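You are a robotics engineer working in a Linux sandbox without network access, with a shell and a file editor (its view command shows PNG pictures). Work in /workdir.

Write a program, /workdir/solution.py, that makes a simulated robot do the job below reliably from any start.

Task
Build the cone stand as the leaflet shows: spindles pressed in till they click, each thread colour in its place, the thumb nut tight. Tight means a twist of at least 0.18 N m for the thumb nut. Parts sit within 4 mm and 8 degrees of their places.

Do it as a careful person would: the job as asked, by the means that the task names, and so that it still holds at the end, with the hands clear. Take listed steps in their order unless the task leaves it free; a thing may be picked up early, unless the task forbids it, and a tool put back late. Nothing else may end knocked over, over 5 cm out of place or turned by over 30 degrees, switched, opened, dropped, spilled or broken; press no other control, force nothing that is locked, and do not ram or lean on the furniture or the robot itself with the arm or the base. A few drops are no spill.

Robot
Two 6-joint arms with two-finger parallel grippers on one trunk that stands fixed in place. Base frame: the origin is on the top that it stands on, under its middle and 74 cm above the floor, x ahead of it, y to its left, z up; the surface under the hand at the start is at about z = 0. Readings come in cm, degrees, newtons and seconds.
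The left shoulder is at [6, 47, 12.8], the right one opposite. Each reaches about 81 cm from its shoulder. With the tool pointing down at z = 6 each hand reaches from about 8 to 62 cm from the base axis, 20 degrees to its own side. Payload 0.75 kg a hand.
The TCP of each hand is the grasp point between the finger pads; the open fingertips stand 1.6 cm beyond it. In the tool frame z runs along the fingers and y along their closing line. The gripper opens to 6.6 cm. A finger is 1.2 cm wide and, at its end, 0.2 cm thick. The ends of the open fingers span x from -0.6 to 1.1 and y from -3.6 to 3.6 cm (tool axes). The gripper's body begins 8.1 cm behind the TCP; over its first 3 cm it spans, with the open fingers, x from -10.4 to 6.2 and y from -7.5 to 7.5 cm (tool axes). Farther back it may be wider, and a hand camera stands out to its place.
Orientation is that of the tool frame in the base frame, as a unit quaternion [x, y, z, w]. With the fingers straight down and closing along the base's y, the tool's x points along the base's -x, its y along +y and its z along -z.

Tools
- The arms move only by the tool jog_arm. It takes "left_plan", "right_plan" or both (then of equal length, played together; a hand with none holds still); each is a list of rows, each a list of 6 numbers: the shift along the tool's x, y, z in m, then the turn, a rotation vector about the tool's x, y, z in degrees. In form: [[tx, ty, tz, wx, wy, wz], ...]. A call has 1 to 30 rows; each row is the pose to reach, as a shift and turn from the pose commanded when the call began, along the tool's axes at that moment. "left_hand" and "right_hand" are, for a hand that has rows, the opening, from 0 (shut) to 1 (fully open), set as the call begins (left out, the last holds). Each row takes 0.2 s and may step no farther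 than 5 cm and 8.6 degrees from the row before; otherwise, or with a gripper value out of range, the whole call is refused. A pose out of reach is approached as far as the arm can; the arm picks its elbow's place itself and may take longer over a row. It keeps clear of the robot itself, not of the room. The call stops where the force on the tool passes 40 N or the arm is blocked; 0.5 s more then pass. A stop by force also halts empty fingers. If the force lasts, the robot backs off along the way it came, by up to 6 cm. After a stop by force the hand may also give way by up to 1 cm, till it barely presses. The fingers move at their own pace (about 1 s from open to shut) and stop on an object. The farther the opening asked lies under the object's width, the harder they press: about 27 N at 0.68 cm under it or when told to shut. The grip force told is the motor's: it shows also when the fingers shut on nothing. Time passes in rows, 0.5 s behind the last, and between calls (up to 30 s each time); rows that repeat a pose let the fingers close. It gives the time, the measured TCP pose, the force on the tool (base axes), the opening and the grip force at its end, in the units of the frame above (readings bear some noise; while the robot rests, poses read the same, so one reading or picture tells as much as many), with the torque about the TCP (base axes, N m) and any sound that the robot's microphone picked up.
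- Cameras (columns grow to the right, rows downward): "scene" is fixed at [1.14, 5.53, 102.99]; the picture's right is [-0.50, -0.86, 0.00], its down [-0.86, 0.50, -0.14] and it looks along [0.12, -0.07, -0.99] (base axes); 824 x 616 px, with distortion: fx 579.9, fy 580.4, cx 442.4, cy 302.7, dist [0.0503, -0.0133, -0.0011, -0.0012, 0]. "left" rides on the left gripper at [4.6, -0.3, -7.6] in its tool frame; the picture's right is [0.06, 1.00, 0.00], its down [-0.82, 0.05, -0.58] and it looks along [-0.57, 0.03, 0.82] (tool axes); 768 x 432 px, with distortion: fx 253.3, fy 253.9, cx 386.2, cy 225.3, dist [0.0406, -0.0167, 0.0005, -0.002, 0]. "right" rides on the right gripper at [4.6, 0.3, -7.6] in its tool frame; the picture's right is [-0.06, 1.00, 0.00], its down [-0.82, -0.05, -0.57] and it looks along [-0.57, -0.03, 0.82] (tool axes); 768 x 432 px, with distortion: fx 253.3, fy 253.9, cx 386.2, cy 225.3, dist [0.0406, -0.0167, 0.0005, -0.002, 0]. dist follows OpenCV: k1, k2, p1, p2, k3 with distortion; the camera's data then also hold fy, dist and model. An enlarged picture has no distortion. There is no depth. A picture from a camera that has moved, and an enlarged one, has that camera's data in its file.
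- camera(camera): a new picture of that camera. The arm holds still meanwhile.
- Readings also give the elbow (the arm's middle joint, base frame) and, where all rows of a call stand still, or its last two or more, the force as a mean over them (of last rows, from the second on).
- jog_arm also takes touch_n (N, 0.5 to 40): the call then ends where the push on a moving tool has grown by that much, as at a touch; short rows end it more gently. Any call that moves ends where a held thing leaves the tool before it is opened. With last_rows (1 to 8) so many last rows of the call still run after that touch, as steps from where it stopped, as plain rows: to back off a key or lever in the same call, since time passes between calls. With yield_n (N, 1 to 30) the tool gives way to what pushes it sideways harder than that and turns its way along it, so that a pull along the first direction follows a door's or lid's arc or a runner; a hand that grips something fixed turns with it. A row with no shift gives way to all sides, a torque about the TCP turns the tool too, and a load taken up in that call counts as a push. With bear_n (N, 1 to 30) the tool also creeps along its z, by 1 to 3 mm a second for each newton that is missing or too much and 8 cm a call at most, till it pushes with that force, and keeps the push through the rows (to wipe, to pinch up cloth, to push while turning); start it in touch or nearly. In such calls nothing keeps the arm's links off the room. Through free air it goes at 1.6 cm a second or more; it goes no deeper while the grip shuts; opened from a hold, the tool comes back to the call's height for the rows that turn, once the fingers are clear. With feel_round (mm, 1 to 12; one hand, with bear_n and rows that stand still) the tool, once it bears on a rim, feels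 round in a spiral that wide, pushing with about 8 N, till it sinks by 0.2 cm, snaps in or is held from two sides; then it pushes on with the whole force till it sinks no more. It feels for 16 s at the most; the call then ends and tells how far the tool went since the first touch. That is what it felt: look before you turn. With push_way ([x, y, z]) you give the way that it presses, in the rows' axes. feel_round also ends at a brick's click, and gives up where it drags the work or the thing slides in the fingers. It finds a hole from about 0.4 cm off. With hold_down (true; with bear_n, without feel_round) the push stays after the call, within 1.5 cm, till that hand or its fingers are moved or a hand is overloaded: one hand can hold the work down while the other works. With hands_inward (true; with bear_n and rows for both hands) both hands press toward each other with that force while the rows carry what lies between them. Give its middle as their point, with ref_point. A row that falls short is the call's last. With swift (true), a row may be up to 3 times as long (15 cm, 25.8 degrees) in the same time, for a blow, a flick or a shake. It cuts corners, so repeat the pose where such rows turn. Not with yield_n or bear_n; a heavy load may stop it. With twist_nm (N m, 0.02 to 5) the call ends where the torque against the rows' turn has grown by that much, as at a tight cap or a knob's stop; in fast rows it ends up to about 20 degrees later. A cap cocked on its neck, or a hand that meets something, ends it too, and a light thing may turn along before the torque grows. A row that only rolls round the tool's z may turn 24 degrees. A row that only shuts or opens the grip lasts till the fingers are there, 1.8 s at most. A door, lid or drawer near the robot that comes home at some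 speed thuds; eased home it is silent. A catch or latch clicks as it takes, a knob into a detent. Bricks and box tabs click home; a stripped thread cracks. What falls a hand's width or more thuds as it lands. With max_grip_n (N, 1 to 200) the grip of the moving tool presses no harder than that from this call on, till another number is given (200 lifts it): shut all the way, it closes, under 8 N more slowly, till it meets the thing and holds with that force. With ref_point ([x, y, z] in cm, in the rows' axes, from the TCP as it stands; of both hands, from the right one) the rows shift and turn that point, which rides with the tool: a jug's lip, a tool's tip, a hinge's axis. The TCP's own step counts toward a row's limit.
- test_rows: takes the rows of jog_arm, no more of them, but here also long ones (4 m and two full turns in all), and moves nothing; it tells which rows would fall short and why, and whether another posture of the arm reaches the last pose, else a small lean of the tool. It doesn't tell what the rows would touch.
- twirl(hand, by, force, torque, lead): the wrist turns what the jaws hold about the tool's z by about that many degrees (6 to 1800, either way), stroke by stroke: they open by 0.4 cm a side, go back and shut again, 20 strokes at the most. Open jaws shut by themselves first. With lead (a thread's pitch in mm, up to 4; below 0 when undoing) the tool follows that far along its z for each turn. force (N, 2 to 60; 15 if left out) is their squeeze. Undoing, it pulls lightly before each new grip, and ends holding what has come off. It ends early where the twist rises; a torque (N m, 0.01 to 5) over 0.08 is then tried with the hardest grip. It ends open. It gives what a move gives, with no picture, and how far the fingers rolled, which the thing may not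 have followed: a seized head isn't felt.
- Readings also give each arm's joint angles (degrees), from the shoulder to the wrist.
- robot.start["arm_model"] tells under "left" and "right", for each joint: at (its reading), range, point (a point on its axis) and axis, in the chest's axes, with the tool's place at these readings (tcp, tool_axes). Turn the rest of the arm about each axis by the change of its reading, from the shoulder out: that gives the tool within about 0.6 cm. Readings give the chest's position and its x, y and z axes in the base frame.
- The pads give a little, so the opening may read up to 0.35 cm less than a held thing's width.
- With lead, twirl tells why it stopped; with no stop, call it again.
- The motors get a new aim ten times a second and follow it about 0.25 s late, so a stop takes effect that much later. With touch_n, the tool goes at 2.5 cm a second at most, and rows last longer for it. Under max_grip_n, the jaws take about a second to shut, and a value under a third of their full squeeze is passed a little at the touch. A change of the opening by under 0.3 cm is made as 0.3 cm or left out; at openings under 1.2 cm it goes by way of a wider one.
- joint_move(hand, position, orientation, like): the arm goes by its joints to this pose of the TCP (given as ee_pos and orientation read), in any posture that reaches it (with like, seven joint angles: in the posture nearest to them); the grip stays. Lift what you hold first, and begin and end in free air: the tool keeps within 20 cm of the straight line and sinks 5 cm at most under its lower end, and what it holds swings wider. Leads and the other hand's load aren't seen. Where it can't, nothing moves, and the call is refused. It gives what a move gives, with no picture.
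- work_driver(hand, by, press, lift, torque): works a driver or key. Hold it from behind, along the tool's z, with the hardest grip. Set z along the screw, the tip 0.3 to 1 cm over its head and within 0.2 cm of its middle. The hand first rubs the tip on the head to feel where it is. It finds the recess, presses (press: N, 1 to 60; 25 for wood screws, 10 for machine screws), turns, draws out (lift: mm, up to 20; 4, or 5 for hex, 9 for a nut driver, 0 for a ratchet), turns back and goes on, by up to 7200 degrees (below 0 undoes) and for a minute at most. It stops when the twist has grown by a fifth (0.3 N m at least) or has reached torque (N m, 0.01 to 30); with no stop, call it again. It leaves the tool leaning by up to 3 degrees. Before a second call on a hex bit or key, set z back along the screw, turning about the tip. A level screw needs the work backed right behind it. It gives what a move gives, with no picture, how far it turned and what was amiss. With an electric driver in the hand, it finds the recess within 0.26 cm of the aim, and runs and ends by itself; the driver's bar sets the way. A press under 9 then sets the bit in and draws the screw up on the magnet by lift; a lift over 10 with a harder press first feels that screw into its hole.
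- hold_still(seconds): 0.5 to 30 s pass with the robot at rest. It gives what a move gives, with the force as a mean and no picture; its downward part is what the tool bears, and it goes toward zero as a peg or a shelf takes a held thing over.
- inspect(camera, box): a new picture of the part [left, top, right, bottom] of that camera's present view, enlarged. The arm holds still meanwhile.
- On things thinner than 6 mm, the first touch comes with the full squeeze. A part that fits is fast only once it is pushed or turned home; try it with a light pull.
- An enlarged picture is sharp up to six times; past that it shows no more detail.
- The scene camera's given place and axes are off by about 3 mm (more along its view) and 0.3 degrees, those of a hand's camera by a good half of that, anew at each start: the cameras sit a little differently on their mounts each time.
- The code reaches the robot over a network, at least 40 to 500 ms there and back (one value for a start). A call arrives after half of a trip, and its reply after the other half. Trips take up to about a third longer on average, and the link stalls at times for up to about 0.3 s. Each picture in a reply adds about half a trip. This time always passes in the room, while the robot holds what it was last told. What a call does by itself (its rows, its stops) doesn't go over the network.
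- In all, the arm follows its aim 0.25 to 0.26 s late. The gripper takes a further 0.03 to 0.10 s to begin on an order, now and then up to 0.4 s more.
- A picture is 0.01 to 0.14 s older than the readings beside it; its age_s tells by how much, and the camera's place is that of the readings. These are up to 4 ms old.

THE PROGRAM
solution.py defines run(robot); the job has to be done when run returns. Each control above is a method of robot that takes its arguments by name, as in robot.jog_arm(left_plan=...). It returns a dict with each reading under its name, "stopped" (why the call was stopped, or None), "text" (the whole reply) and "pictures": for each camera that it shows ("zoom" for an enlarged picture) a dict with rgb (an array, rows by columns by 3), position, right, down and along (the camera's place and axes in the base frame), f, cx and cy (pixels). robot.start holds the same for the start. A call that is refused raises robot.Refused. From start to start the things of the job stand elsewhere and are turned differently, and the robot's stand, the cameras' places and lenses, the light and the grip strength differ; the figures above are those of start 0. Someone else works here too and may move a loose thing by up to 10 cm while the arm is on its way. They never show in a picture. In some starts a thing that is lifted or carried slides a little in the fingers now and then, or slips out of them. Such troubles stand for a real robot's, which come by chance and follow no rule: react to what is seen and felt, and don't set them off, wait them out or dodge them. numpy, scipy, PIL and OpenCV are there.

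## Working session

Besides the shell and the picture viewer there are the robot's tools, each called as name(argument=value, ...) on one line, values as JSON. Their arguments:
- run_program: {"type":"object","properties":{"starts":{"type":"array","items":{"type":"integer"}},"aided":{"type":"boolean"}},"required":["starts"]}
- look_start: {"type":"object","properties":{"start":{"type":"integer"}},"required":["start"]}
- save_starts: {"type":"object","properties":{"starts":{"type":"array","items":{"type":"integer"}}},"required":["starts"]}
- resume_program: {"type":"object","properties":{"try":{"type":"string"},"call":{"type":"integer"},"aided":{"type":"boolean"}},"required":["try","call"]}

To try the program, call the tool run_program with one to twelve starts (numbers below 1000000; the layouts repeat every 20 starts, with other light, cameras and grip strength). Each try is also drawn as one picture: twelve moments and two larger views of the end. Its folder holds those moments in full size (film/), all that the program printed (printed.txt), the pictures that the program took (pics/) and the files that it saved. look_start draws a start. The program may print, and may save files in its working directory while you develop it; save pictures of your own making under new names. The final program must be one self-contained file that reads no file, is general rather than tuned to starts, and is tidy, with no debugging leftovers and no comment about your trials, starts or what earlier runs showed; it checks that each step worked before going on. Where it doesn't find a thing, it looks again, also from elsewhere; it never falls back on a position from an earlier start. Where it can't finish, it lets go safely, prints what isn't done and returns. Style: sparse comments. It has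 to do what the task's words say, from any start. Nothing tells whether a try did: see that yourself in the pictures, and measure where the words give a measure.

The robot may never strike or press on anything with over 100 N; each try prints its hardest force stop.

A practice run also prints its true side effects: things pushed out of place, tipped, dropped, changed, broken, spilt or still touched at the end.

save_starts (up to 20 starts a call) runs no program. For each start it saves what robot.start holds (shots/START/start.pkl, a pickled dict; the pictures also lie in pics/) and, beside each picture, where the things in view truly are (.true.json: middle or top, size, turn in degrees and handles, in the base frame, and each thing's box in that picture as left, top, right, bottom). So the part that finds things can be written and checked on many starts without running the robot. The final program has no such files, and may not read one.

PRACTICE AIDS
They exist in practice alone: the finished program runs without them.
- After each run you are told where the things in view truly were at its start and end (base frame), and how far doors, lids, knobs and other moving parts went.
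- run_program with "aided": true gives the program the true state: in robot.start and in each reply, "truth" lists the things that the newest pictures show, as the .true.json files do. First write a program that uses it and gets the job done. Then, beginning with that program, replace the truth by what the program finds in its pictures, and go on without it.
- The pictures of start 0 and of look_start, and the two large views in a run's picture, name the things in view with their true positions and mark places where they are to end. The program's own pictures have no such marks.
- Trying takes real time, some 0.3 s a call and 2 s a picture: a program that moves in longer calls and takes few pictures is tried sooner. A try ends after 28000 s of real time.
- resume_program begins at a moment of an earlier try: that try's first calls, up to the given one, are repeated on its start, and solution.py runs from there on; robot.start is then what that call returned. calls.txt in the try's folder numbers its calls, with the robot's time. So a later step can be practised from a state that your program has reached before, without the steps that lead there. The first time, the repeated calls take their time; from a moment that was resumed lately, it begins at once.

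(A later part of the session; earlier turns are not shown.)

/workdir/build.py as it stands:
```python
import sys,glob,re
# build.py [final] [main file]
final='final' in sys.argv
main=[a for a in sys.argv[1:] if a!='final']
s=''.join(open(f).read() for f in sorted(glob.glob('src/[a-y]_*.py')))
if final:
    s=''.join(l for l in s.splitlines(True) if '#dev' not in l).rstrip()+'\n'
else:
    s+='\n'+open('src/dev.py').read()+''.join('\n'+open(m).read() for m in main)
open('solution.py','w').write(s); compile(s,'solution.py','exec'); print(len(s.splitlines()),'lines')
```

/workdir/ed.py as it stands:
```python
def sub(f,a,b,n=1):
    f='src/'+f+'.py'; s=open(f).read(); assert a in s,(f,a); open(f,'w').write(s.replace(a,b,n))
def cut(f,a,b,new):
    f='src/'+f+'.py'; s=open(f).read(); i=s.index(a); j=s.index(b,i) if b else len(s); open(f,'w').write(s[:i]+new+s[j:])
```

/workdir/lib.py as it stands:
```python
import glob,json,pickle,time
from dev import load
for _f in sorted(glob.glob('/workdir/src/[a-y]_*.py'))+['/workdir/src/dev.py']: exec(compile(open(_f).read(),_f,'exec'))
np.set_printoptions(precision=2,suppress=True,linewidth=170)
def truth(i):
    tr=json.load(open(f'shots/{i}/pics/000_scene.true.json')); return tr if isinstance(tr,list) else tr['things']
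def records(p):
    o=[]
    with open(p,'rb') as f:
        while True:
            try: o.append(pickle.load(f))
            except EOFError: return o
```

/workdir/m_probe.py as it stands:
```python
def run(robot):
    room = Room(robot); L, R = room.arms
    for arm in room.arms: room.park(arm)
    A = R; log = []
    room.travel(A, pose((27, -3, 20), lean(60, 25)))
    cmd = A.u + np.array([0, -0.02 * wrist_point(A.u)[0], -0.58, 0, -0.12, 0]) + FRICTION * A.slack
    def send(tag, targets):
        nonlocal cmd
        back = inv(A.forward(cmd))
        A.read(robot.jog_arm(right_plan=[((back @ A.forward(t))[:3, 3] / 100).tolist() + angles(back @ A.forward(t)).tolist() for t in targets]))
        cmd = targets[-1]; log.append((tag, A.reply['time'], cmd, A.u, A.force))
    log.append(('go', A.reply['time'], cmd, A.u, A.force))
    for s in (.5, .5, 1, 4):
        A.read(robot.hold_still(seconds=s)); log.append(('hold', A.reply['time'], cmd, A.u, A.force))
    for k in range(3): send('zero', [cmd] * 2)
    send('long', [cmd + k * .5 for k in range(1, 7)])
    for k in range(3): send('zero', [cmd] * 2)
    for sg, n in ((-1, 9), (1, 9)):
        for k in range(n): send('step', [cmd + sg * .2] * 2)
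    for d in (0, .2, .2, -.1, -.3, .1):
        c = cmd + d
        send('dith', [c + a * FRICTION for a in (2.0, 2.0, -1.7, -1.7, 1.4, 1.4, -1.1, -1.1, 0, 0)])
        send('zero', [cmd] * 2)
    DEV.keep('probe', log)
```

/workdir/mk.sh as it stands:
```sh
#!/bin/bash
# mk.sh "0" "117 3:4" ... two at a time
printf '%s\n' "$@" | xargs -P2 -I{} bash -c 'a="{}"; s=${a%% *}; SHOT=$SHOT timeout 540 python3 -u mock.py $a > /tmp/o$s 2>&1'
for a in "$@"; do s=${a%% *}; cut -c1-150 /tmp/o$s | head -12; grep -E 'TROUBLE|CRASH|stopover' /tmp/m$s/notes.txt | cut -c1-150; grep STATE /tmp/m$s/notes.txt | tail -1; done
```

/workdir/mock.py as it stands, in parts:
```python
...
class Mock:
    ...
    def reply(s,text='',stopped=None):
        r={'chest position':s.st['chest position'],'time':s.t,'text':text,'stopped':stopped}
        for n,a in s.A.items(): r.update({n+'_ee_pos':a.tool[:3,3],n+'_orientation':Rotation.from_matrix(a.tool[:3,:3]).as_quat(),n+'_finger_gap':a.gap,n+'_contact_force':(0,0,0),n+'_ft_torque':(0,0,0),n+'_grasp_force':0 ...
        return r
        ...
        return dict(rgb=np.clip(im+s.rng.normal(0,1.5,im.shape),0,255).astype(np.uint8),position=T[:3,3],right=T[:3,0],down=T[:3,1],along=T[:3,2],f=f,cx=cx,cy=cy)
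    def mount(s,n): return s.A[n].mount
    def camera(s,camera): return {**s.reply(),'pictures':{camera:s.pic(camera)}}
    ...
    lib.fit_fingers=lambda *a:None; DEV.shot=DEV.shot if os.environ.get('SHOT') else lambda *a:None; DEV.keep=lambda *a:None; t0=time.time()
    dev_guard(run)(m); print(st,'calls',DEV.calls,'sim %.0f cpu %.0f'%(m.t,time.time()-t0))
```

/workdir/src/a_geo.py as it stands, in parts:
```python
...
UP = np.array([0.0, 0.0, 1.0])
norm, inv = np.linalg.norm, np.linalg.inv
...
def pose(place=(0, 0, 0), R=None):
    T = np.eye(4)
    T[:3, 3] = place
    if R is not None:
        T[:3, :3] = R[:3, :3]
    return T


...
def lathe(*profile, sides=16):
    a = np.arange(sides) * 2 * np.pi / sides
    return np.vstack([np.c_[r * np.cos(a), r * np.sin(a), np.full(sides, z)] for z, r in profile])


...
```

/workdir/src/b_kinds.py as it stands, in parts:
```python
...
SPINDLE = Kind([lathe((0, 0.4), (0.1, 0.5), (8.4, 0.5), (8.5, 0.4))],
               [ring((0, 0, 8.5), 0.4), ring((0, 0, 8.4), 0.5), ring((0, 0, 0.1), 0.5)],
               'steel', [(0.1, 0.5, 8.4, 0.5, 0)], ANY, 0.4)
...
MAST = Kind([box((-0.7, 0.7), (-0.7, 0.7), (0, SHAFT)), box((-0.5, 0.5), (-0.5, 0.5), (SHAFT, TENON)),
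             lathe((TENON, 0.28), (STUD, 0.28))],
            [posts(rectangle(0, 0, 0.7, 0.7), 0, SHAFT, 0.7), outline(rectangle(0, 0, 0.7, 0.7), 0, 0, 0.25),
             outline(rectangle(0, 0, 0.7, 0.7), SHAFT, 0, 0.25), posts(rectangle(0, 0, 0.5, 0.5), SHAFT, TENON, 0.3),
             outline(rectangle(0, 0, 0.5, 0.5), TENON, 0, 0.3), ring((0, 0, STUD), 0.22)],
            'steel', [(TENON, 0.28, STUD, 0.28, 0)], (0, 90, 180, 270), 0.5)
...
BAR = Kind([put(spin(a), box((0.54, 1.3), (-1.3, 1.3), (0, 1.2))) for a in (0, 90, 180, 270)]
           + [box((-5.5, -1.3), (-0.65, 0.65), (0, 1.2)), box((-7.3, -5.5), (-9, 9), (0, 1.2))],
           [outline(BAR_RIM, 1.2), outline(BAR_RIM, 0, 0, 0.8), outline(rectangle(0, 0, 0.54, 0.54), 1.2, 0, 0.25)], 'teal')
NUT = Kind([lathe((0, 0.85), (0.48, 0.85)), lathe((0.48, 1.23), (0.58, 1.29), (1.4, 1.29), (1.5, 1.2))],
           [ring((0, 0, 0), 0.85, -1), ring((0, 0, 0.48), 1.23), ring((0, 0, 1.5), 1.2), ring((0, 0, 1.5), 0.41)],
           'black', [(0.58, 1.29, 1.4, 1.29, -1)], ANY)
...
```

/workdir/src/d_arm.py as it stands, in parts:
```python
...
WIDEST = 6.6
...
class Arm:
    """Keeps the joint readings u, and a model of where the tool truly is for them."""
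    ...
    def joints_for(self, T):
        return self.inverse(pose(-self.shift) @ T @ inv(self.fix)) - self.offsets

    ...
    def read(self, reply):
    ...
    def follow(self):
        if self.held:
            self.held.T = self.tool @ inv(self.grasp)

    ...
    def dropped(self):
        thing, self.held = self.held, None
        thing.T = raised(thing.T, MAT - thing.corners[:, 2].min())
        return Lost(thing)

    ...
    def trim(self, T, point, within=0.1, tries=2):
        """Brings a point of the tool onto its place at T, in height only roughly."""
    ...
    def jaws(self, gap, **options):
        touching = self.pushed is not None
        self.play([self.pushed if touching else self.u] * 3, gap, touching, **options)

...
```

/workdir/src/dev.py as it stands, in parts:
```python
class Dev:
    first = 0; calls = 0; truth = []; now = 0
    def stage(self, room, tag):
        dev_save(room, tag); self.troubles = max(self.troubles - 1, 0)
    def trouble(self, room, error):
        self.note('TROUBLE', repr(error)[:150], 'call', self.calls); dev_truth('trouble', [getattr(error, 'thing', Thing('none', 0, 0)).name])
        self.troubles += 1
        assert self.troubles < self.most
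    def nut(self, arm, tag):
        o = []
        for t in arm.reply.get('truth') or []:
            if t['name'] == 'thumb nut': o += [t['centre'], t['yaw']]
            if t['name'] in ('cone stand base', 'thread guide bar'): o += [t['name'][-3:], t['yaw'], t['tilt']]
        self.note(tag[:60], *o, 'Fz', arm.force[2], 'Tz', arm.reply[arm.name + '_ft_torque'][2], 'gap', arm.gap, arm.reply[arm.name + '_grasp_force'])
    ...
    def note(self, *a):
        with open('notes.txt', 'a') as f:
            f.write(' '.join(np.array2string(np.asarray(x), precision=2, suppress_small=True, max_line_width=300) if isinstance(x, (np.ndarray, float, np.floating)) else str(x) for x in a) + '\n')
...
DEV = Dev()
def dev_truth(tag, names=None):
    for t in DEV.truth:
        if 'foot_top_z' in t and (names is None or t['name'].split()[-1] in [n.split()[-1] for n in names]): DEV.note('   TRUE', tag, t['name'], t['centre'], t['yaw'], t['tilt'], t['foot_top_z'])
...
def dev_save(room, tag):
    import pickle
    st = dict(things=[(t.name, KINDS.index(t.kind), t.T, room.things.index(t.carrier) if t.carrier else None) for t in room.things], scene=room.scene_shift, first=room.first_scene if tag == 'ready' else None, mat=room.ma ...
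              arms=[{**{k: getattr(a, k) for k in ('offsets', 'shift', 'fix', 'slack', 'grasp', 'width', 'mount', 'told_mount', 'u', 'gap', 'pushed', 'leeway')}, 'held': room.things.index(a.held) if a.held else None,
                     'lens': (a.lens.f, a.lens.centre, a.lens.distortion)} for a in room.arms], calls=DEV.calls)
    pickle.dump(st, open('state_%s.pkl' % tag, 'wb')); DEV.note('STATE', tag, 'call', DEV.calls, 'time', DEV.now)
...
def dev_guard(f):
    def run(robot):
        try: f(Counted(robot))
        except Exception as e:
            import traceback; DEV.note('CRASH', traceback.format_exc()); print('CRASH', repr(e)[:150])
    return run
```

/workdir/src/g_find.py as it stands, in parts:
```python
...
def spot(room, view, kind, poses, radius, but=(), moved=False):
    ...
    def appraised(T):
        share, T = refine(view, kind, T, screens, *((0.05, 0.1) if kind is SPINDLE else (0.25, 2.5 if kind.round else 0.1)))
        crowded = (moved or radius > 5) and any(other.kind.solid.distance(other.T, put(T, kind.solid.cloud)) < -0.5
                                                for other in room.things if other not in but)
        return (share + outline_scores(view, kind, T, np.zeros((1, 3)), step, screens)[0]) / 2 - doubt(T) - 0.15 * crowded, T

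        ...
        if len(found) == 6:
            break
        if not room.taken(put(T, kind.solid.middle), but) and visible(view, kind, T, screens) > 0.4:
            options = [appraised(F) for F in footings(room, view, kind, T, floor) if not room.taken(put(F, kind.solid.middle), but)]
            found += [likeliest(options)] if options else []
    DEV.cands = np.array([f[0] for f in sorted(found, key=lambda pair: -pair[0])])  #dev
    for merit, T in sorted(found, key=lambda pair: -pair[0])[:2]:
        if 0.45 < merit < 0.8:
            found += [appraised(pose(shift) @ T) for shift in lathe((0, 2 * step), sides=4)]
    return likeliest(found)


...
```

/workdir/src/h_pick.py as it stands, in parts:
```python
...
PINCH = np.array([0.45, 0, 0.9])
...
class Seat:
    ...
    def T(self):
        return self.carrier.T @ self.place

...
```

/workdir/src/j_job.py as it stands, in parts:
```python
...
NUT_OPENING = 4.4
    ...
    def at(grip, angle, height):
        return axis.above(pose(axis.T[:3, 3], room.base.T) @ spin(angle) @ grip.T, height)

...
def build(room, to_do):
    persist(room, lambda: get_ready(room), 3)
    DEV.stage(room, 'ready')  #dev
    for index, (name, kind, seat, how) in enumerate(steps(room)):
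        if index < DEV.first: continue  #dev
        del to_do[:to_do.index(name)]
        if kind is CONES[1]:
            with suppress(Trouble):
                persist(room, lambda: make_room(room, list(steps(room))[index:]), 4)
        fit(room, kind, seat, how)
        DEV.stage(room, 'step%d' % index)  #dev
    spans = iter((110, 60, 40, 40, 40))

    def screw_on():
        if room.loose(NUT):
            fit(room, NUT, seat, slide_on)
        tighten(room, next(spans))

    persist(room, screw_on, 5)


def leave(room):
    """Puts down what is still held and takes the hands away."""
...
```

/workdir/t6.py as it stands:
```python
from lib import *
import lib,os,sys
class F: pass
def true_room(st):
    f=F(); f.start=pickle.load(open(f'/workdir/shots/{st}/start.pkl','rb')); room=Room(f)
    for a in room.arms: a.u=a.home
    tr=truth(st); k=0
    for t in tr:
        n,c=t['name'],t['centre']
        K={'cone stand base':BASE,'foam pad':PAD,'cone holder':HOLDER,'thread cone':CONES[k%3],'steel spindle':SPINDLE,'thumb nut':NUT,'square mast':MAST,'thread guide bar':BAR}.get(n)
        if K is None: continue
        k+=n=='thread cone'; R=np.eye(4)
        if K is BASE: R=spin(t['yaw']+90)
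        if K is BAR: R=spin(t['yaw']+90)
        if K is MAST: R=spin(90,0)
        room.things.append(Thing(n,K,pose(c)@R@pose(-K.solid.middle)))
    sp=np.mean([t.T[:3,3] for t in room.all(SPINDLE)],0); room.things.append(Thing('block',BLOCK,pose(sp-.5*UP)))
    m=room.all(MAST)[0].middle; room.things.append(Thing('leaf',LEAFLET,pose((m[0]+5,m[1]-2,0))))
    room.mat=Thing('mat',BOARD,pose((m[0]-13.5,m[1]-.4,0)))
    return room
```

```bash
cd /workdir && python3 - <<'E'
from ed import *
sub('g_find',"""            found += [appraised(pose(shift) @ T) for shift in lathe((0, 2 * step), sides=4)]
""","""            along = np.outer((-2.4, -1.2, 1.2, 2.4) if kind in (SPINDLE, MAST) and abs(T[2, 2]) < 0.5 else (), T[:3, 2])
            found += [appraised(pose(shift) @ T) for shift in np.r_[lathe((0, 2 * step), sides=4), along]]
""")
sub('j_job',"        if index < DEV.first: continue  #dev","        if index < DEV.first or index in DEV.skip: continue  #dev")
sub('dev',"    first = 0;","    skip = (); first = 0;")
E
cat > m_drop.py <<'E'
DEV.skip = {0, 2, 4, 5, 7, 8, 10, 11}; DEV.most = 99; DEV.drop = False
RNG = np.random.default_rng()
_play, _fit = Arm.play, fit
def play(self, path, gap=None, touching=False, **options):
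    if DEV.drop and self.held and self.held.kind is DEV.drop and len(path) > 9:
        DEV.drop = False; k = int(RNG.integers(0, 7)); path = np.array(path)
        if k: _play(self, path[:k])
        held, self.held = self.held, None; held.T = self.tool @ inv(self.grasp)
        _play(self, [path[k]] * 3 + [path[k + 1]], min(self.gap + 1.2, WIDEST))
        self.held = held; self.follow(); self.read(self.robot.hold_still(seconds=2))
        DEV.note('DROPPED', held.name, k, held.middle, 'call', DEV.calls)
        raise self.dropped()
    return _play(self, path, gap, touching, **options)
Arm.play = play
_persist = persist
def persist(room, task, tries=5): return _persist(room, task, tries)
def fit(room, kind, seat, how):
    late = kind in (MAST, BAR, NUT)
    DEV.drop = (not late or RNG.random() < 0.25) and kind
    try: _fit(room, kind, seat, how)
    except Trouble as e:
        DEV.note('GAVE UP', repr(e)); DEV.drop = False
        if late: raise
        leave(room); DEV.skip = set(range(12))
_look = look_again
def look_again(room, thing):
    dev_save(room, 'lost%d' % DEV.calls); _look(room, thing); DEV.note('REFOUND', thing.name, thing.middle, thing.T[:3, 2]); dev_truth('refound', [thing.name])
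def nut_test(room, arm, at, grip, first, height):
    dev_save(room, 'tight')
    for twist in (0.12, 0.24, 0.32, 0.42) * (RNG.random() < 0.5):
        arm.trim(at(grip, first, height), PINCH, 0.12, 3)
        arm.play([arm.u] * 3, 0, touching=True, max_grip_n=200)
        path = [arm.joints_for(at(grip, first - a, height)) for a in range(2, 36, 2)]
        s = arm.play(path, touching=True, twist_nm=twist); DEV.nut(arm, 'test %.2f %s' % (twist, s and s[11:17] + s[29:55]))
        arm.jaws(NUT_OPENING); arm.play(path[:norm(np.array(path) - arm.u, axis=1).argmin() + 1][::-3] + path[:1] * 2); DEV.nut(arm, 'test back')
DEV.nut_test = nut_test
run = dev_guard(run)
E
python3 - <<'E'
s=open('/workdir/mock.py').read()
if 'hold_still' not in s:
    s=s.replace("    def mount(s,n)","    def hold_still(s,seconds): return s.reply()\n    def mount(s,n)")
    s=s.replace("    dev_guard(run)(m);","    if os.environ.get('MAIN'): exec(open('/workdir/'+os.environ['MAIN']).read(),vars(lib))\n    dev_guard(lib.run)(m);")
    open('/workdir/mock.py','w').write(s)
E
MAIN=m_drop.py ./mk.sh 102 113; python3 build.py m_drop.py
```

```text
The cone stand is built.
102 calls 856 sim 878 cpu 89
TROUBLE Lost('the spindle is not where it was') call 58
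TROUBLE Lost('the foam pad is not where it was') call 174
TROUBLE Lost('the cone holder is not where it was') call 266
TROUBLE Lost('the yellow cone is not where it was') call 354
TROUBLE Lost('the thumb nut is not where it was') call 588
STATE tight call 850 time 865.
The cone stand is built.
113 calls 918 sim 954 cpu 99
TROUBLE Lost('the spindle is not where it was') call 72
TROUBLE Lost('the foam pad is not where it was') call 186
TROUBLE Lost('the cone holder is not where it was') call 280
TROUBLE Lost('the yellow cone is not where it was') call 372
TROUBLE Lost('the thumb nut is not where it was') call 614
STATE tight call 880 time 904.
2189 lines
```

```bash
cd /workdir && rm -rf old/src_022 && cp -r src old/src_022 && df -h /workdir | tail -1
```

```text
/dev/vda        252G  3.6G   78G   5% /
```

run_program(starts=[102,105,106,108,109,111,113,114,115,116,117,118], aided=true)

```text
start 102: the program ran to its end; ended at 1225 s after 583 calls; force stops 0; side effects: none; picture: runs/022_start102/film.png
truly, at the start (base frame, cm): cone stand base middle [24.8, -2.2, 3.3], turned -89.0 degrees; foam pad middle [40.1, 26.5, 0.9], turned 56.0 degrees; cone holder middle [10.5, -32.3, 2.9], turned 33.0 degrees; thread cone middle [23.1, -20.8, 5.4], turned -89.0 degrees; foam pad middle [22.6, 16.2, 1.1], turned -89.0 degrees; cone holder middle [5.2, -24.6, 2.6], turned -87.0 degrees; thread cone middle [33.1, -23.6, 5.4], turned -89.0 degrees; foam pad middle [30.2, 28.5, 1.1], turned 83.0 degrees; cone holder middle [10.5, -16.2, 2.9], turned -50.0 degrees; thread cone middle [27.8, -33.7, 5.4], turned -79.0 degrees; square mast middle [36.3, -1.6, 2.0], turned 38.0 degrees; thread guide bar middle [10.8, -2.4, 1.2], turned 91.0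 degrees; steel spindle middle [13.0, 25.1, 5.4], turned 91.0 degrees; steel spindle middle [13.0, 20.3, 5.4], turned 91.0 degrees; steel spindle middle [13.1, 15.5, 5.4], turned 91.0 degrees; thumb nut middle [36.3, 14.2, 1.4], turned 86.0 degrees
truly, at the end (base frame, cm): cone stand base middle [25.1, -2.5, 3.3], turned -91.0 degrees; foam pad middle [40.1, 26.4, 0.9], turned 56.0 degrees; cone holder middle [10.4, -32.3, 2.9], turned 33.0 degrees; thread cone middle [27.6, -18.6, 5.4], turned -89.0 degrees; foam pad middle [22.5, 16.2, 1.1], turned -89.0 degrees; cone holder middle [5.1, -24.6, 2.6], turned -87.0 degrees; thread cone middle [23.2, -2.6, 8.4], turned -34.0 degrees; foam pad middle [23.3, -2.4, 3.1], turned 71.0 degrees; thread cone middle [27.7, -33.7, 5.4], turned -79.0 degrees; square mast middle [29.5, -2.7, 14.2], turned -91.0 degrees; thread guide bar middle [26.3, -2.7, 23.7], turned -92.0 degrees; steel spindle middle [13.0, 20.3, 5.4], turned 91.0 degrees; steel spindle middle [13.0, 15.5, 5.4], turned 91.0 degrees; thumb nut middle [29.2, -2.8, 25.1], turned 16.0 degrees; blue toddler t-shirt middle [28.9, -50.6, 3.2], its own corners (two of the hem, then the upper outer ends) [[36.8, -50.2, 0.1], [29.6, -51.0, 0.1], [24.0, -40.8, 0.1], [34.4, -58.3, 0.1]], the middle of its top edge [20.5, -48.3, 0.5], 20% lying open; spindle block middle [13.0, 20.3, 1.9], turned -89.0 degrees
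The cone stand is built.

start 105: the program ran to its end; ended at 1048 s after 336 calls; force stops 0; side effects: none; picture: runs/022_start105/film.png
truly, at the start (base frame, cm): cone stand base middle [25.6, 0.3, 3.3], turned -90.0 degrees; foam pad middle [23.5, 27.8, 1.1], turned -90.0 degrees; cone holder middle [9.5, -19.3, 2.9], turned -122.0 degrees; thread cone middle [23.7, -18.2, 5.4], turned -90.0 degrees; foam pad middle [22.2, 18.8, 1.1], turned 18.0 degrees; cone holder middle [11.9, -26.8, 2.9], turned 8.0 degrees; thread cone middle [34.6, -18.6, 5.4], turned -117.0 degrees; foam pad middle [32.4, 23.9, 1.1], turned -139.0 degrees; cone holder middle [14.7, -33.7, 2.5], turned 41.0 degrees; thread cone middle [38.4, -30.2, 5.4], turned 51.0 degrees; square mast middle [37.1, 0.8, 2.0], turned 30.0 degrees; thread guide bar middle [11.6, 0.3, 1.2], turned 90.0 degrees; steel spindle middle [14.0, 27.8, 5.4], turned 90.0 degrees; steel spindle middle [14.0, 23.0, 5.4], turned 90.0 degrees; steel spindle middle [14.1, 18.2, 5.4], turned 90.0 degrees; thumb nut middle [35.8, 15.6, 1.4], turned 150.0 degrees
truly, at the end (base frame, cm): cone stand base middle [25.6, 0.3, 3.3], turned -90.0 degrees; foam pad middle [23.5, 27.8, 1.1], turned -90.0 degrees; cone holder middle [9.5, -19.3, 2.9], turned -122.0 degrees; thread cone middle [23.7, -18.2, 5.4], turned -90.0 degrees; foam pad middle [22.2, 18.8, 1.1], turned 18.0 degrees; cone holder middle [11.9, -26.8, 2.9], turned 8.0 degrees; thread cone middle [34.6, -18.6, 5.4], turned -117.0 degrees; foam pad middle [32.4, 23.9, 1.1], turned -139.0 degrees; cone holder middle [14.7, -33.7, 2.5], turned 41.0 degrees; thread cone middle [38.4, -30.2, 5.4], turned 51.0 degrees; square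 mast middle [27.1, 3.8, 3.3], turned -93.0 degrees; thread guide bar middle [11.6, 0.3, 1.2], turned 90.0 degrees; steel spindle middle [14.3, 30.1, 3.6], turned 180.0 degrees; steel spindle middle [14.0, 23.0, 5.4], turned 90.0 degrees; steel spindle middle [14.0, 18.2, 5.4], turned 91.0 degrees; thumb nut middle [35.8, 15.6, 1.4], turned 150.0 degrees
Stopped, as the mast is not where it was. Not done: mast, guide bar, thumb nut.

start 106: the program ran to its end; ended at 1373 s after 672 calls; force stops 0; side effects: none; picture: runs/022_start106/film.png
truly, at the start (base frame, cm): cone stand base middle [26.2, -2.2, 3.3], turned -90.0 degrees; foam pad middle [28.6, 30.8, 1.0], turned 89.0 degrees; cone holder middle [13.8, -14.6, 2.9], turned 170.0 degrees; thread cone middle [25.2, -22.0, 5.4], turned 88.0 degrees; foam pad middle [31.8, 18.2, 1.1], turned 163.0 degrees; cone holder middle [3.6, -14.0, 2.3], turned -137.0 degrees; thread cone middle [37.4, -19.4, 5.4], turned -112.0 degrees; foam pad middle [40.8, 23.8, 1.1], turned -54.0 degrees; cone holder middle [8.2, -28.1, 2.9], turned -164.0 degrees; thread cone middle [24.4, -31.9, 5.4], turned -123.0 degrees; square mast middle [37.7, -1.8, 2.0], turned 38.0 degrees; thread guide bar middle [12.2, -2.2, 1.2], turned 90.0 degrees; steel spindle middle [14.7, 25.3, 5.4], turned 90.0 degrees; steel spindle middle [14.7, 20.5, 5.4], turned 90.0 degrees; steel spindle middle [14.7, 15.7, 5.4], turned 90.0 degrees; thumb nut middle [38.8, 14.5, 1.4], turned -64.0 degrees
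truly, at the end (base frame, cm): cone stand base middle [26.1, -2.2, 3.3], turned -90.0 degrees; foam pad middle [28.5, 30.8, 0.9], turned 88.0 degrees; cone holder middle [13.7, -14.6, 2.9], turned 170.0 degrees; thread cone middle [25.1, -22.0, 5.4], turned 88.0 degrees; foam pad middle [31.7, 18.2, 1.1], turned 163.0 degrees; cone holder middle [3.6, -14.0, 2.3], turned -137.0 degrees; thread cone middle [37.3, -19.4, 5.4], turned -112.0 degrees; foam pad middle [40.9, 23.8, 1.1], turned -54.0 degrees; cone holder middle [8.1, -28.1, 2.9], turned -164.0 degrees; thread cone middle [24.3, -31.9, 5.4], turned -123.0 degrees; square mast middle [30.5, -2.4, 14.2], turned -90.0 degrees; thread guide bar middle [27.3, -2.5, 23.7], turned -91.0 degrees; steel spindle middle [21.8, -15.8, 2.5], turned 170.0 degrees; steel spindle middle [14.6, 20.5, 5.4], turned 90.0 degrees; steel spindle middle [14.6, 15.7, 5.4], turned 90.0 degrees; thumb nut middle [30.3, -2.6, 25.1], turned 160.0 degrees
The cone stand is built.

start 108: the program ran to its end; ended at 1076 s after 442 calls; force stops 0; side effects: none; picture: runs/022_start108/film.png
truly, at the start (base frame, cm): cone stand base middle [26.4, -2.3, 3.3], turned -90.0 degrees; foam pad middle [22.9, 31.3, 0.9], turned 24.0 degrees; cone holder middle [15.4, -15.6, 2.9], turned 23.0 degrees; thread cone middle [24.4, -20.9, 5.4], turned -90.0 degrees; foam pad middle [25.9, 15.4, 1.1], turned -49.0 degrees; cone holder middle [9.4, -30.2, 2.9], turned -137.0 degrees; thread cone middle [32.7, -20.1, 5.4], turned 12.0 degrees; foam pad middle [34.1, 31.3, 0.9], turned 91.0 degrees; cone holder middle [19.9, -28.2, 2.9], turned 83.0 degrees; thread cone middle [36.1, -31.6, 5.4], turned -45.0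 degrees; square mast middle [37.9, -1.9, 2.0], turned 34.0 degrees; thread guide bar middle [12.4, -2.4, 1.2], turned 90.0 degrees; steel spindle middle [14.8, 25.1, 5.4], turned 90.0 degrees; steel spindle middle [14.8, 20.3, 5.4], turned 90.0 degrees; steel spindle middle [14.8, 15.5, 5.4], turned 90.0 degrees; thumb nut middle [34.5, 20.1, 1.4], turned 47.0 degrees
truly, at the end (base frame, cm): cone stand base middle [26.3, -2.4, 3.3], turned -90.0 degrees; foam pad middle [22.9, 31.3, 0.9], turned 23.0 degrees; cone holder middle [15.3, -15.6, 2.9], turned 23.0 degrees; thread cone middle [24.4, -20.9, 5.4], turned -90.0 degrees; foam pad middle [25.8, 15.3, 1.1], turned -49.0 degrees; cone holder middle [9.4, -30.2, 2.9], turned -137.0 degrees; thread cone middle [32.7, -20.1, 5.4], turned 12.0 degrees; foam pad middle [34.1, 31.3, 0.9], turned 91.0 degrees; cone holder middle [19.9, -28.2, 2.9], turned 83.0 degrees; thread cone middle [36.0, -31.6, 5.4], turned -45.0 degrees; square mast middle [30.7, -2.4, 14.2], turned -90.0 degrees; thread guide bar middle [27.5, -2.3, 23.6], turned -91.0 degrees; steel spindle middle [14.7, 25.0, 5.4], turned 90.0 degrees; steel spindle middle [11.8, 9.4, 4.9], turned 28.0 degrees; steel spindle middle [14.8, 15.4, 5.4], turned 90.0 degrees; thumb nut middle [30.5, -2.4, 25.1], turned -57.0 degrees
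The cone stand is built.

start 109: the program ran to its end; ended at 1521 s after 610 calls; force stops 0; side effects: none; picture: runs/022_start109/film.png
truly, at the start (base frame, cm): cone stand base middle [26.2, -2.2, 3.3], turned -90.0 degrees; foam pad middle [23.3, 30.5, 1.0], turned -75.0 degrees; cone holder middle [13.7, -35.2, 2.7], turned 38.0 degrees; thread cone middle [24.9, -21.9, 5.4], turned -76.0 degrees; foam pad middle [26.7, 20.3, 1.1], turned -59.0 degrees; cone holder middle [8.5, -16.4, 2.9], turned 78.0 degrees; thread cone middle [36.1, -24.5, 5.4], turned -177.0 degrees; foam pad middle [41.4, 25.4, 1.0], turned -103.0 degrees; cone holder middle [10.9, -26.5, 2.9], turned 177.0 degrees; thread cone middle [38.0, -32.2, 5.4], turned 158.0 degrees; square mast middle [37.7, -1.8, 2.0], turned 28.0 degrees; thread guide bar middle [12.2, -2.2, 1.2], turned 90.0 degrees; steel spindle middle [14.7, 25.3, 5.4], turned 90.0 degrees; steel spindle middle [14.7, 20.5, 5.4], turned 90.0 degrees; steel spindle middle [14.7, 15.7, 5.4], turned 90.0 degrees; thumb nut middle [38.6, 17.3, 1.4], turned 5.0 degrees
truly, at the end (base frame, cm): cone stand base middle [26.2, -2.3, 3.3], turned -91.0 degrees; foam pad middle [23.2, 30.5, 1.0], turned -75.0 degrees; cone holder middle [13.6, -35.3, 2.6], turned 39.0 degrees; thread cone middle [24.8, -21.9, 5.4], turned -76.0 degrees; foam pad middle [24.3, -2.2, 3.1], turned -61.0 degrees; cone holder middle [8.4, -16.4, 2.9], turned 78.0 degrees; thread cone middle [42.1, -14.3, 2.4], turned -63.0 degrees; foam pad middle [41.4, 25.4, 1.0], turned -103.0 degrees; cone holder middle [24.4, -2.3, 5.9], turned 78.0 degrees; thread cone middle [37.9, -32.2, 5.4], turned 158.0 degrees;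 square mast middle [30.6, -2.5, 14.2], turned -91.0 degrees; thread guide bar middle [27.4, -2.6, 23.7], turned -92.0 degrees; steel spindle middle [14.6, 25.4, 5.4], turned 79.0 degrees; steel spindle middle [14.6, 20.5, 5.4], turned 90.0 degrees; steel spindle middle [24.4, -2.3, 5.7], turned 104.0 degrees; thumb nut middle [30.4, -2.7, 25.1], turned -48.0 degrees
The cone stand is built.

start 111: the program ran to its end; ended at 1235 s after 723 calls; force stops 0; side effects: none; picture: runs/022_start111/film.png
truly, at the start (base frame, cm): cone stand base middle [25.9, -0.7, 3.3], turned -89.0 degrees; foam pad middle [21.8, 26.9, 1.1], turned -167.0 degrees; cone holder middle [11.7, -29.0, 2.9], turned -171.0 degrees; thread cone middle [29.7, -19.2, 5.4], turned 81.0 degrees; foam pad middle [22.8, 16.3, 1.1], turned 164.0 degrees; cone holder middle [5.7, -19.6, 2.5], turned -55.0 degrees; thread cone middle [38.4, -16.3, 5.4], turned 3.0 degrees; foam pad middle [36.9, 30.2, 1.1], turned -119.0 degrees; cone holder middle [18.8, -33.9, 2.6], turned -54.0 degrees; thread cone middle [27.9, -29.8, 5.4], turned -143.0 degrees; square mast middle [37.4, 0.0, 2.0], turned 32.0 degrees; thread guide bar middle [11.9, -0.9, 1.2], turned 91.0 degrees; steel spindle middle [14.0, 26.7, 5.4], turned 91.0 degrees; steel spindle middle [14.1, 21.9, 5.4], turned 91.0 degrees; steel spindle middle [14.1, 17.1, 5.4], turned 91.0 degrees; thumb nut middle [35.3, 14.9, 1.4], turned -14.0 degrees
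truly, at the end (base frame, cm): cone stand base middle [25.9, -0.6, 3.3], turned -89.0 degrees; foam pad middle [21.8, 26.9, 1.1], turned -167.0 degrees; cone holder middle [11.7, -29.0, 2.9], turned -171.0 degrees; thread cone middle [29.7, -19.2, 5.4], turned 81.0 degrees; foam pad middle [24.1, -0.6, 3.1], turned 134.0 degrees; cone holder middle [5.7, -19.6, 2.5], turned -55.0 degrees; thread cone middle [38.4, -16.3, 5.4], turned 3.0 degrees; foam pad middle [36.9, 30.2, 1.1], turned -119.0 degrees; cone holder middle [26.6, -34.9, 1.6], turned 165.0 degrees; thread cone middle [27.9, -29.8, 5.4], turned -143.0 degrees; square mast middle [31.3, -1.3, 14.1], turned -179.0 degrees; thread guide bar middle [17.9, -21.3, 1.2], turned -59.0 degrees; steel spindle middle [24.1, -0.6, 5.7], turned 95.0 degrees; steel spindle middle [14.0, 21.9, 5.4], turned 91.0 degrees; steel spindle middle [14.1, 17.1, 5.4], turned 92.0 degrees; thumb nut middle [35.3, 14.9, 1.4], turned -14.0 degrees
Stopped, as the base is not where it was. Not done: guide bar, thumb nut.

start 113: the program ran to its end; ended at 1231 s after 578 calls; force stops 0; side effects: none; picture: runs/022_start113/film.png
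truly, at the start (base frame, cm): cone stand base middle [26.2, -2.2, 3.3], turned -90.0 degrees; foam pad middle [24.1, 30.6, 1.0], turned 7.0 degrees; cone holder middle [1.8, -14.9, 2.3], turned -2.0 degrees; thread cone middle [24.2, -20.7, 5.4], turned -90.0 degrees; foam pad middle [24.2, 16.3, 1.1], turned -90.0 degrees; cone holder middle [14.2, -20.1, 2.9], turned 92.0 degrees; thread cone middle [32.3, -23.8, 5.4], turned -107.0 degrees; foam pad middle [38.1, 30.2, 1.0], turned 100.0 degrees; cone holder middle [5.9, -26.4, 2.6], turned 162.0 degrees; thread cone middle [28.7, -33.2, 5.4], turned -171.0 degrees; square mast middle [37.7, -1.7, 2.0], turned 39.0 degrees; thread guide bar middle [12.2, -2.2, 1.2], turned 90.0 degrees; steel spindle middle [14.7, 25.3, 5.4], turned 90.0 degrees; steel spindle middle [14.7, 20.5, 5.4], turned 90.0 degrees; steel spindle middle [14.7, 15.7, 5.4], turned 90.0 degrees; thumb nut middle [31.7, 19.4, 1.4], turned 24.0 degrees
truly, at the end (base frame, cm): cone stand base middle [26.1, -2.2, 3.3], turned -90.0 degrees; foam pad middle [24.0, 30.6, 1.0], turned 6.0 degrees; cone holder middle [1.8, -14.9, 2.3], turned -2.0 degrees; thread cone middle [24.1, -20.7, 5.4], turned -90.0 degrees; foam pad middle [24.3, -2.2, 3.1], turned -126.0 degrees; thread cone middle [24.4, -2.1, 8.4], turned -96.0 degrees; foam pad middle [38.0, 30.2, 1.0], turned 100.0 degrees; cone holder middle [5.7, -26.4, 2.5], turned 163.0 degrees; thread cone middle [28.6, -33.2, 5.4], turned -171.0 degrees; square mast middle [30.6, -2.3, 14.2], turned -92.0 degrees; thread guide bar middle [27.6, -2.1, 23.7], turned -93.0 degrees; steel spindle middle [14.6, 20.5, 5.4], turned 90.0 degrees; steel spindle middle [14.6, 15.7, 5.4], turned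 90.0 degrees; thumb nut middle [30.6, -2.3, 25.0], turned 9.0 degrees; blue toddler t-shirt middle [28.9, -50.6, 3.2], its own corners (two of the hem, then the upper outer ends) [[36.8, -50.2, 0.1], [29.6, -51.0, 0.1], [24.0, -40.8, 0.1], [34.4, -58.3, 0.1]], the middle of its top edge [20.5, -48.3, 0.5], 20% lying open; spindle block middle [14.6, 20.5, 1.9], turned -90.0 degrees
The cone stand is built.

start 114: the program ran to its end; ended at 1008 s after 541 calls; force stops 0; side effects: none; picture: runs/022_start114/film.png
truly, at the start (base frame, cm): cone stand base middle [30.4, 3.8, 3.3], turned -88.0 degrees; foam pad middle [31.6, 30.2, 1.1], turned -72.0 degrees; cone holder middle [13.5, -17.5, 2.9], turned 120.0 degrees; thread cone middle [29.0, -14.8, 5.4], turned -88.0 degrees; foam pad middle [27.7, 22.2, 1.1], turned -88.0 degrees; cone holder middle [19.3, -16.4, 2.9], turned -177.0 degrees; thread cone middle [42.1, -14.1, 5.4], turned 121.0 degrees; foam pad middle [40.4, 36.8, 1.0], turned 20.0 degrees; cone holder middle [15.9, -30.2, 2.6], turned 30.0 degrees; thread cone middle [38.7, -29.4, 5.2], turned -169.0 degrees; square mast middle [41.9, 4.6, 2.0], turned 43.0 degrees; thread guide bar middle [16.4, 3.3, 1.2], turned 92.0 degrees; steel spindle middle [17.9, 30.9, 5.4], turned 92.0 degrees; steel spindle middle [18.1, 26.1, 5.4], turned 92.0 degrees; steel spindle middle [18.3, 21.3, 5.4], turned 92.0 degrees; thumb nut middle [36.3, 19.5, 1.4], turned -143.0 degrees
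truly, at the end (base frame, cm): cone stand base middle [30.4, 4.0, 3.3], turned -87.0 degrees; foam pad middle [28.7, 3.9, 3.1], turned -75.0 degrees; cone holder middle [13.5, -17.4, 2.9], turned 120.0 degrees; thread cone middle [29.0, -14.7, 5.4], turned -88.0 degrees; foam pad middle [27.7, 22.3, 1.1], turned -88.0 degrees; thread cone middle [28.7, 3.8, 8.4], turned 135.0 degrees; foam pad middle [40.3, 37.0, 1.0], turned 20.0 degrees; cone holder middle [15.9, -30.2, 2.6], turned 30.0 degrees; thread cone middle [38.7, -29.3, 5.2], turned -169.0 degrees; square mast middle [34.8, 4.2, 14.2], turned -87.0 degrees; thread guide bar middle [31.7, 4.1, 23.6], turned -89.0 degrees; steel spindle middle [18.1, 26.2, 5.4], turned 92.0 degrees; steel spindle middle [18.2, 21.4, 5.4], turned 92.0 degrees; thumb nut middle [34.6, 4.2, 25.1], turned -164.0 degrees; blue toddler t-shirt middle [33.9, -45.6, 3.2], its own corners (two of the hem, then the upper outer ends) [[41.8, -45.1, 0.1], [34.6, -46.0, 0.1], [29.0, -35.8, 0.1], [39.4, -53.3, 0.1]], the middle of its top edge [25.5, -43.3, 0.5], 20% lying open; spindle block middle [18.1, 26.2, 1.9], turned -88.0 degrees
The cone stand is built.

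start 115: the program ran to its end; ended at 64 s after 30 calls; force stops 0; side effects: none; picture: runs/022_start115/film.png
truly, at the start (base frame, cm): cone stand base middle [26.2, 2.8, 3.3], turned -90.0 degrees; foam pad middle [24.2, 33.0, 1.1], turned -17.0 degrees; cone holder middle [18.7, -26.4, 2.9], turned 92.0 degrees; thread cone middle [26.6, -16.7, 5.4], turned -52.0 degrees; foam pad middle [28.3, 20.4, 1.1], turned -19.0 degrees; cone holder middle [15.5, -12.4, 2.9], turned -156.0 degrees; thread cone middle [36.4, -19.6, 5.4], turned -89.0 degrees; foam pad middle [36.4, 33.2, 1.1], turned 103.0 degrees; thread cone middle [28.4, -28.5, 5.4], turned -80.0 degrees; square mast middle [37.7, 3.3, 2.0], turned 32.0 degrees; thread guide bar middle [12.2, 2.8, 1.2], turned 90.0 degrees; steel spindle middle [14.7, 30.3, 5.4], turned 90.0 degrees; steel spindle middle [14.7, 25.5, 5.4], turned 90.0 degrees; steel spindle middle [14.7, 20.7, 5.4], turned 90.0 degrees; thumb nut middle [36.4, 24.3, 1.4], turned -154.0 degrees; cone stand board middle [24.2, 2.8, 0.7], turned -90.0 degrees
truly, at the end (base frame, cm): cone stand base middle [26.2, 2.8, 3.3], turned -90.0 degrees; foam pad middle [24.2, 33.0, 1.1], turned -17.0 degrees; cone holder middle [18.7, -26.4, 2.9], turned 92.0 degrees; thread cone middle [26.6, -16.7, 5.4], turned -52.0 degrees; foam pad middle [28.3, 20.4, 1.1], turned -19.0 degrees; cone holder middle [15.5, -12.4, 2.9], turned -156.0 degrees; thread cone middle [36.4, -19.6, 5.4], turned -89.0 degrees; foam pad middle [36.4, 33.2, 1.1], turned 103.0 degrees; thread cone middle [28.4, -28.5, 5.4], turned -80.0 degrees; square mast middle [37.7, 3.3, 2.0], turned 32.0 degrees; thread guide bar middle [12.2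, 2.8, 1.2], turned 90.0 degrees; steel spindle middle [14.7, 30.3, 5.4], turned 90.0 degrees; steel spindle middle [14.7, 25.5, 5.4], turned 90.0 degrees; steel spindle middle [14.7, 20.7, 5.4], turned 90.0 degrees; thumb nut middle [36.4, 24.3, 1.4], turned -154.0 degrees; blue toddler t-shirt middle [28.9, -45.6, 3.2], its own corners (two of the hem, then the upper outer ends) [[36.8, -45.2, 0.1], [29.6, -46.0, 0.1], [24.0, -35.8, 0.1], [34.4, -53.3, 0.1]], the middle of its top edge [20.5, -43.3, 0.5], 20% lying open
Stopped, as the right arm did not get there: stopped in row 8 (right hand): the arm was blocked (upper arm on something outside); the commanded pose is now the measured one. Not done: spindles, foam pads, cone holders, cones, mast, guide bar, thumb nut.

start 116: the program ran to its end; ended at 1182 s after 625 calls; force stops 0; side effects: none; picture: runs/022_start116/film.png
truly, at the start (base frame, cm): cone stand base middle [26.2, -2.2, 3.3], turned -90.0 degrees; foam pad middle [22.5, 27.2, 1.1], turned 103.0 degrees; cone holder middle [9.3, -18.7, 2.9], turned 111.0 degrees; thread cone middle [18.3, -22.5, 5.4], turned 84.0 degrees; foam pad middle [26.2, 16.2, 1.1], turned 167.0 degrees; cone holder middle [9.3, -25.6, 2.9], turned 96.0 degrees; thread cone middle [37.2, -19.0, 5.4], turned -81.0 degrees; foam pad middle [39.4, 31.8, 0.9], turned -48.0 degrees; cone holder middle [17.9, -35.1, 2.7], turned -145.0 degrees; thread cone middle [32.3, -33.8, 5.4], turned -12.0 degrees; square mast middle [37.7, -1.8, 2.0], turned 39.0 degrees; thread guide bar middle [12.2, -2.2, 1.2], turned 90.0 degrees; steel spindle middle [14.7, 25.3, 5.4], turned 90.0 degrees; steel spindle middle [14.7, 20.5, 5.4], turned 90.0 degrees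; steel spindle middle [14.7, 15.7, 5.4], turned 90.0 degrees; thumb nut middle [32.1, 12.6, 1.4], turned -95.0 degrees
truly, at the end (base frame, cm): cone stand base middle [26.2, -2.2, 3.3], turned -90.0 degrees; foam pad middle [22.5, 27.2, 1.1], turned 103.0 degrees; cone holder middle [9.3, -18.7, 2.9], turned 111.0 degrees; thread cone middle [18.3, -22.5, 5.4], turned 84.0 degrees; foam pad middle [26.2, 16.2, 1.1], turned 167.0 degrees; cone holder middle [9.3, -25.6, 2.9], turned 96.0 degrees; thread cone middle [37.2, -19.0, 5.4], turned -81.0 degrees; foam pad middle [39.4, 31.8, 0.9], turned -48.0 degrees; cone holder middle [17.9, -35.1, 2.7], turned -144.0 degrees; thread cone middle [32.3, -33.8, 5.4], turned -12.0 degrees; square mast middle [30.6, -2.3, 14.2], turned -90.0 degrees; thread guide bar middle [27.4, -2.4, 23.5], turned -90.0 degrees; steel spindle middle [24.7, 13.2, 1.1], turned 68.0 degrees; steel spindle middle [14.6, 20.5, 5.4], turned 90.0 degrees; steel spindle middle [14.7, 15.7, 5.4], turned 90.0 degrees; thumb nut middle [30.4, -2.4, 25.1], turned 27.0 degrees
Stopped, as no grip suits the thumb nut. Not done: thumb nut.

start 117: the program ran to its end; ended at 1124 s after 568 calls; force stops 0; side effects: none; picture: runs/022_start117/film.png
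truly, at the start (base frame, cm): cone stand base middle [33.7, 2.6, 3.3], turned 88.0 degrees; foam pad middle [27.8, 33.0, 1.1], turned 50.0 degrees; cone holder middle [8.1, -14.9, 2.3], turned 40.0 degrees; thread cone middle [30.8, -14.8, 5.4], turned 56.0 degrees; foam pad middle [29.9, 23.2, 1.1], turned 5.0 degrees; cone holder middle [17.8, -11.9, 2.9], turned 32.0 degrees; thread cone middle [41.3, -18.9, 5.4], turned 0.0 degrees; foam pad middle [38.9, 33.0, 1.1], turned -154.0 degrees; cone holder middle [16.0, -30.6, 2.6], turned 15.0 degrees; thread cone middle [33.2, -28.5, 5.4], turned 16.0 degrees; square mast middle [42.7, 3.2, 2.0], turned 17.0 degrees; thread guide bar middle [17.2, 2.8, 1.2], turned 90.0 degrees; steel spindle middle [19.7, 30.3, 5.4], turned 90.0 degrees; steel spindle middle [19.7, 25.5, 5.4], turned 90.0 degrees; steel spindle middle [19.7, 20.7, 5.4], turned 90.0 degrees; thumb nut middle [36.5, 18.7, 1.4], turned 144.0 degrees
truly, at the end (base frame, cm): cone stand base middle [33.8, 2.6, 3.3], turned 88.0 degrees; foam pad middle [27.9, 33.0, 1.1], turned 50.0 degrees; cone holder middle [8.1, -14.9, 2.3], turned 40.0 degrees; thread cone middle [30.8, -14.8, 5.4], turned 56.0 degrees; foam pad middle [35.6, 2.5, 3.1], turned -12.0 degrees; thread cone middle [35.6, 2.5, 8.4], turned 14.0 degrees; foam pad middle [39.0, 33.0, 1.1], turned -154.0 degrees; cone holder middle [16.0, -30.6, 2.6], turned 15.0 degrees; thread cone middle [33.2, -28.5, 5.4], turned 16.0 degrees; square mast middle [29.4, 2.7, 14.2], turned -92.0 degrees; thread guide bar middle [32.5, 2.6, 23.6], turned 87.0 degrees; steel spindle middle [19.7, 25.5, 5.4], turned 90.0 degrees; steel spindle middle [19.7, 20.7, 5.4], turned 90.0 degrees; thumb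 nut middle [29.6, 2.7, 25.1], turned 77.0 degrees; blue toddler t-shirt middle [33.9, -45.6, 3.2], its own corners (two of the hem, then the upper outer ends) [[41.8, -45.2, 0.1], [34.6, -46.0, 0.1], [29.0, -35.8, 0.1], [39.4, -53.3, 0.1]], the middle of its top edge [25.5, -43.3, 0.5], 20% lying open; spindle block middle [19.7, 25.5, 1.9], turned -90.0 degrees
The cone stand is built.

start 118: the program ran to its end; ended at 1361 s after 498 calls; force stops 0; side effects: none; picture: runs/022_start118/film.png
truly, at the start (base frame, cm): cone stand base middle [26.2, -2.2, 3.3], turned -90.0 degrees; foam pad middle [31.0, 31.7, 0.9], turned -32.0 degrees; cone holder middle [-2.9, -9.7, 2.3], turned 78.0 degrees; thread cone middle [26.5, -23.3, 5.4], turned 29.0 degrees; foam pad middle [25.5, 17.1, 1.1], turned -55.0 degrees; cone holder middle [20.5, -31.7, 2.9], turned -66.0 degrees; thread cone middle [37.4, -21.2, 5.4], turned -50.0 degrees; foam pad middle [39.8, 29.4, 1.1], turned 54.0 degrees; cone holder middle [4.1, -24.2, 2.3], turned -22.0 degrees; thread cone middle [30.0, -32.4, 5.4], turned 5.0 degrees; square mast middle [37.7, -1.7, 2.0], turned 28.0 degrees; thread guide bar middle [12.2, -2.2, 1.2], turned 90.0 degrees; steel spindle middle [14.7, 25.3, 5.4], turned 90.0 degrees; steel spindle middle [14.7, 20.5, 5.4], turned 90.0 degrees; steel spindle middle [14.7, 15.7, 5.4], turned 90.0 degrees; thumb nut middle [35.6, 17.3, 1.4], turned 62.0 degrees
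truly, at the end (base frame, cm): cone stand base middle [26.1, -2.2, 3.3], turned -90.0 degrees; foam pad middle [30.9, 31.8, 0.9], turned -33.0 degrees; cone holder middle [-2.9, -9.7, 2.3], turned 78.0 degrees; thread cone middle [26.4, -23.3, 5.4], turned 29.0 degrees; foam pad middle [25.5, 17.1, 1.1], turned -55.0 degrees; cone holder middle [20.4, -31.7, 2.9], turned -66.0 degrees; thread cone middle [37.3, -21.2, 5.4], turned -50.0 degrees; foam pad middle [39.7, 29.4, 1.1], turned 54.0 degrees; cone holder middle [4.1, -24.2, 2.3], turned -22.0 degrees; thread cone middle [29.9, -32.4, 5.4], turned 5.0 degrees; square mast middle [30.5, -2.4, 14.2], turned -90.0 degrees; thread guide bar middle [27.3, -2.5, 23.7], turned -91.0 degrees; thumb nut middle [30.3, -2.6, 25.1], turned 49.0 degrees; blue toddler t-shirt middle [28.9, -50.6, 3.2], its own corners (two of the hem, then the upper outer ends) [[36.8, -50.2, 0.1], [29.6, -51.0, 0.1], [24.0, -40.8, 0.1], [34.4, -58.3, 0.1]], the middle of its top edge [20.5, -48.3, 0.5], 20% lying open; spindle block middle [14.6, 20.5, 1.9], turned -90.0 degrees
The cone stand is built.
```

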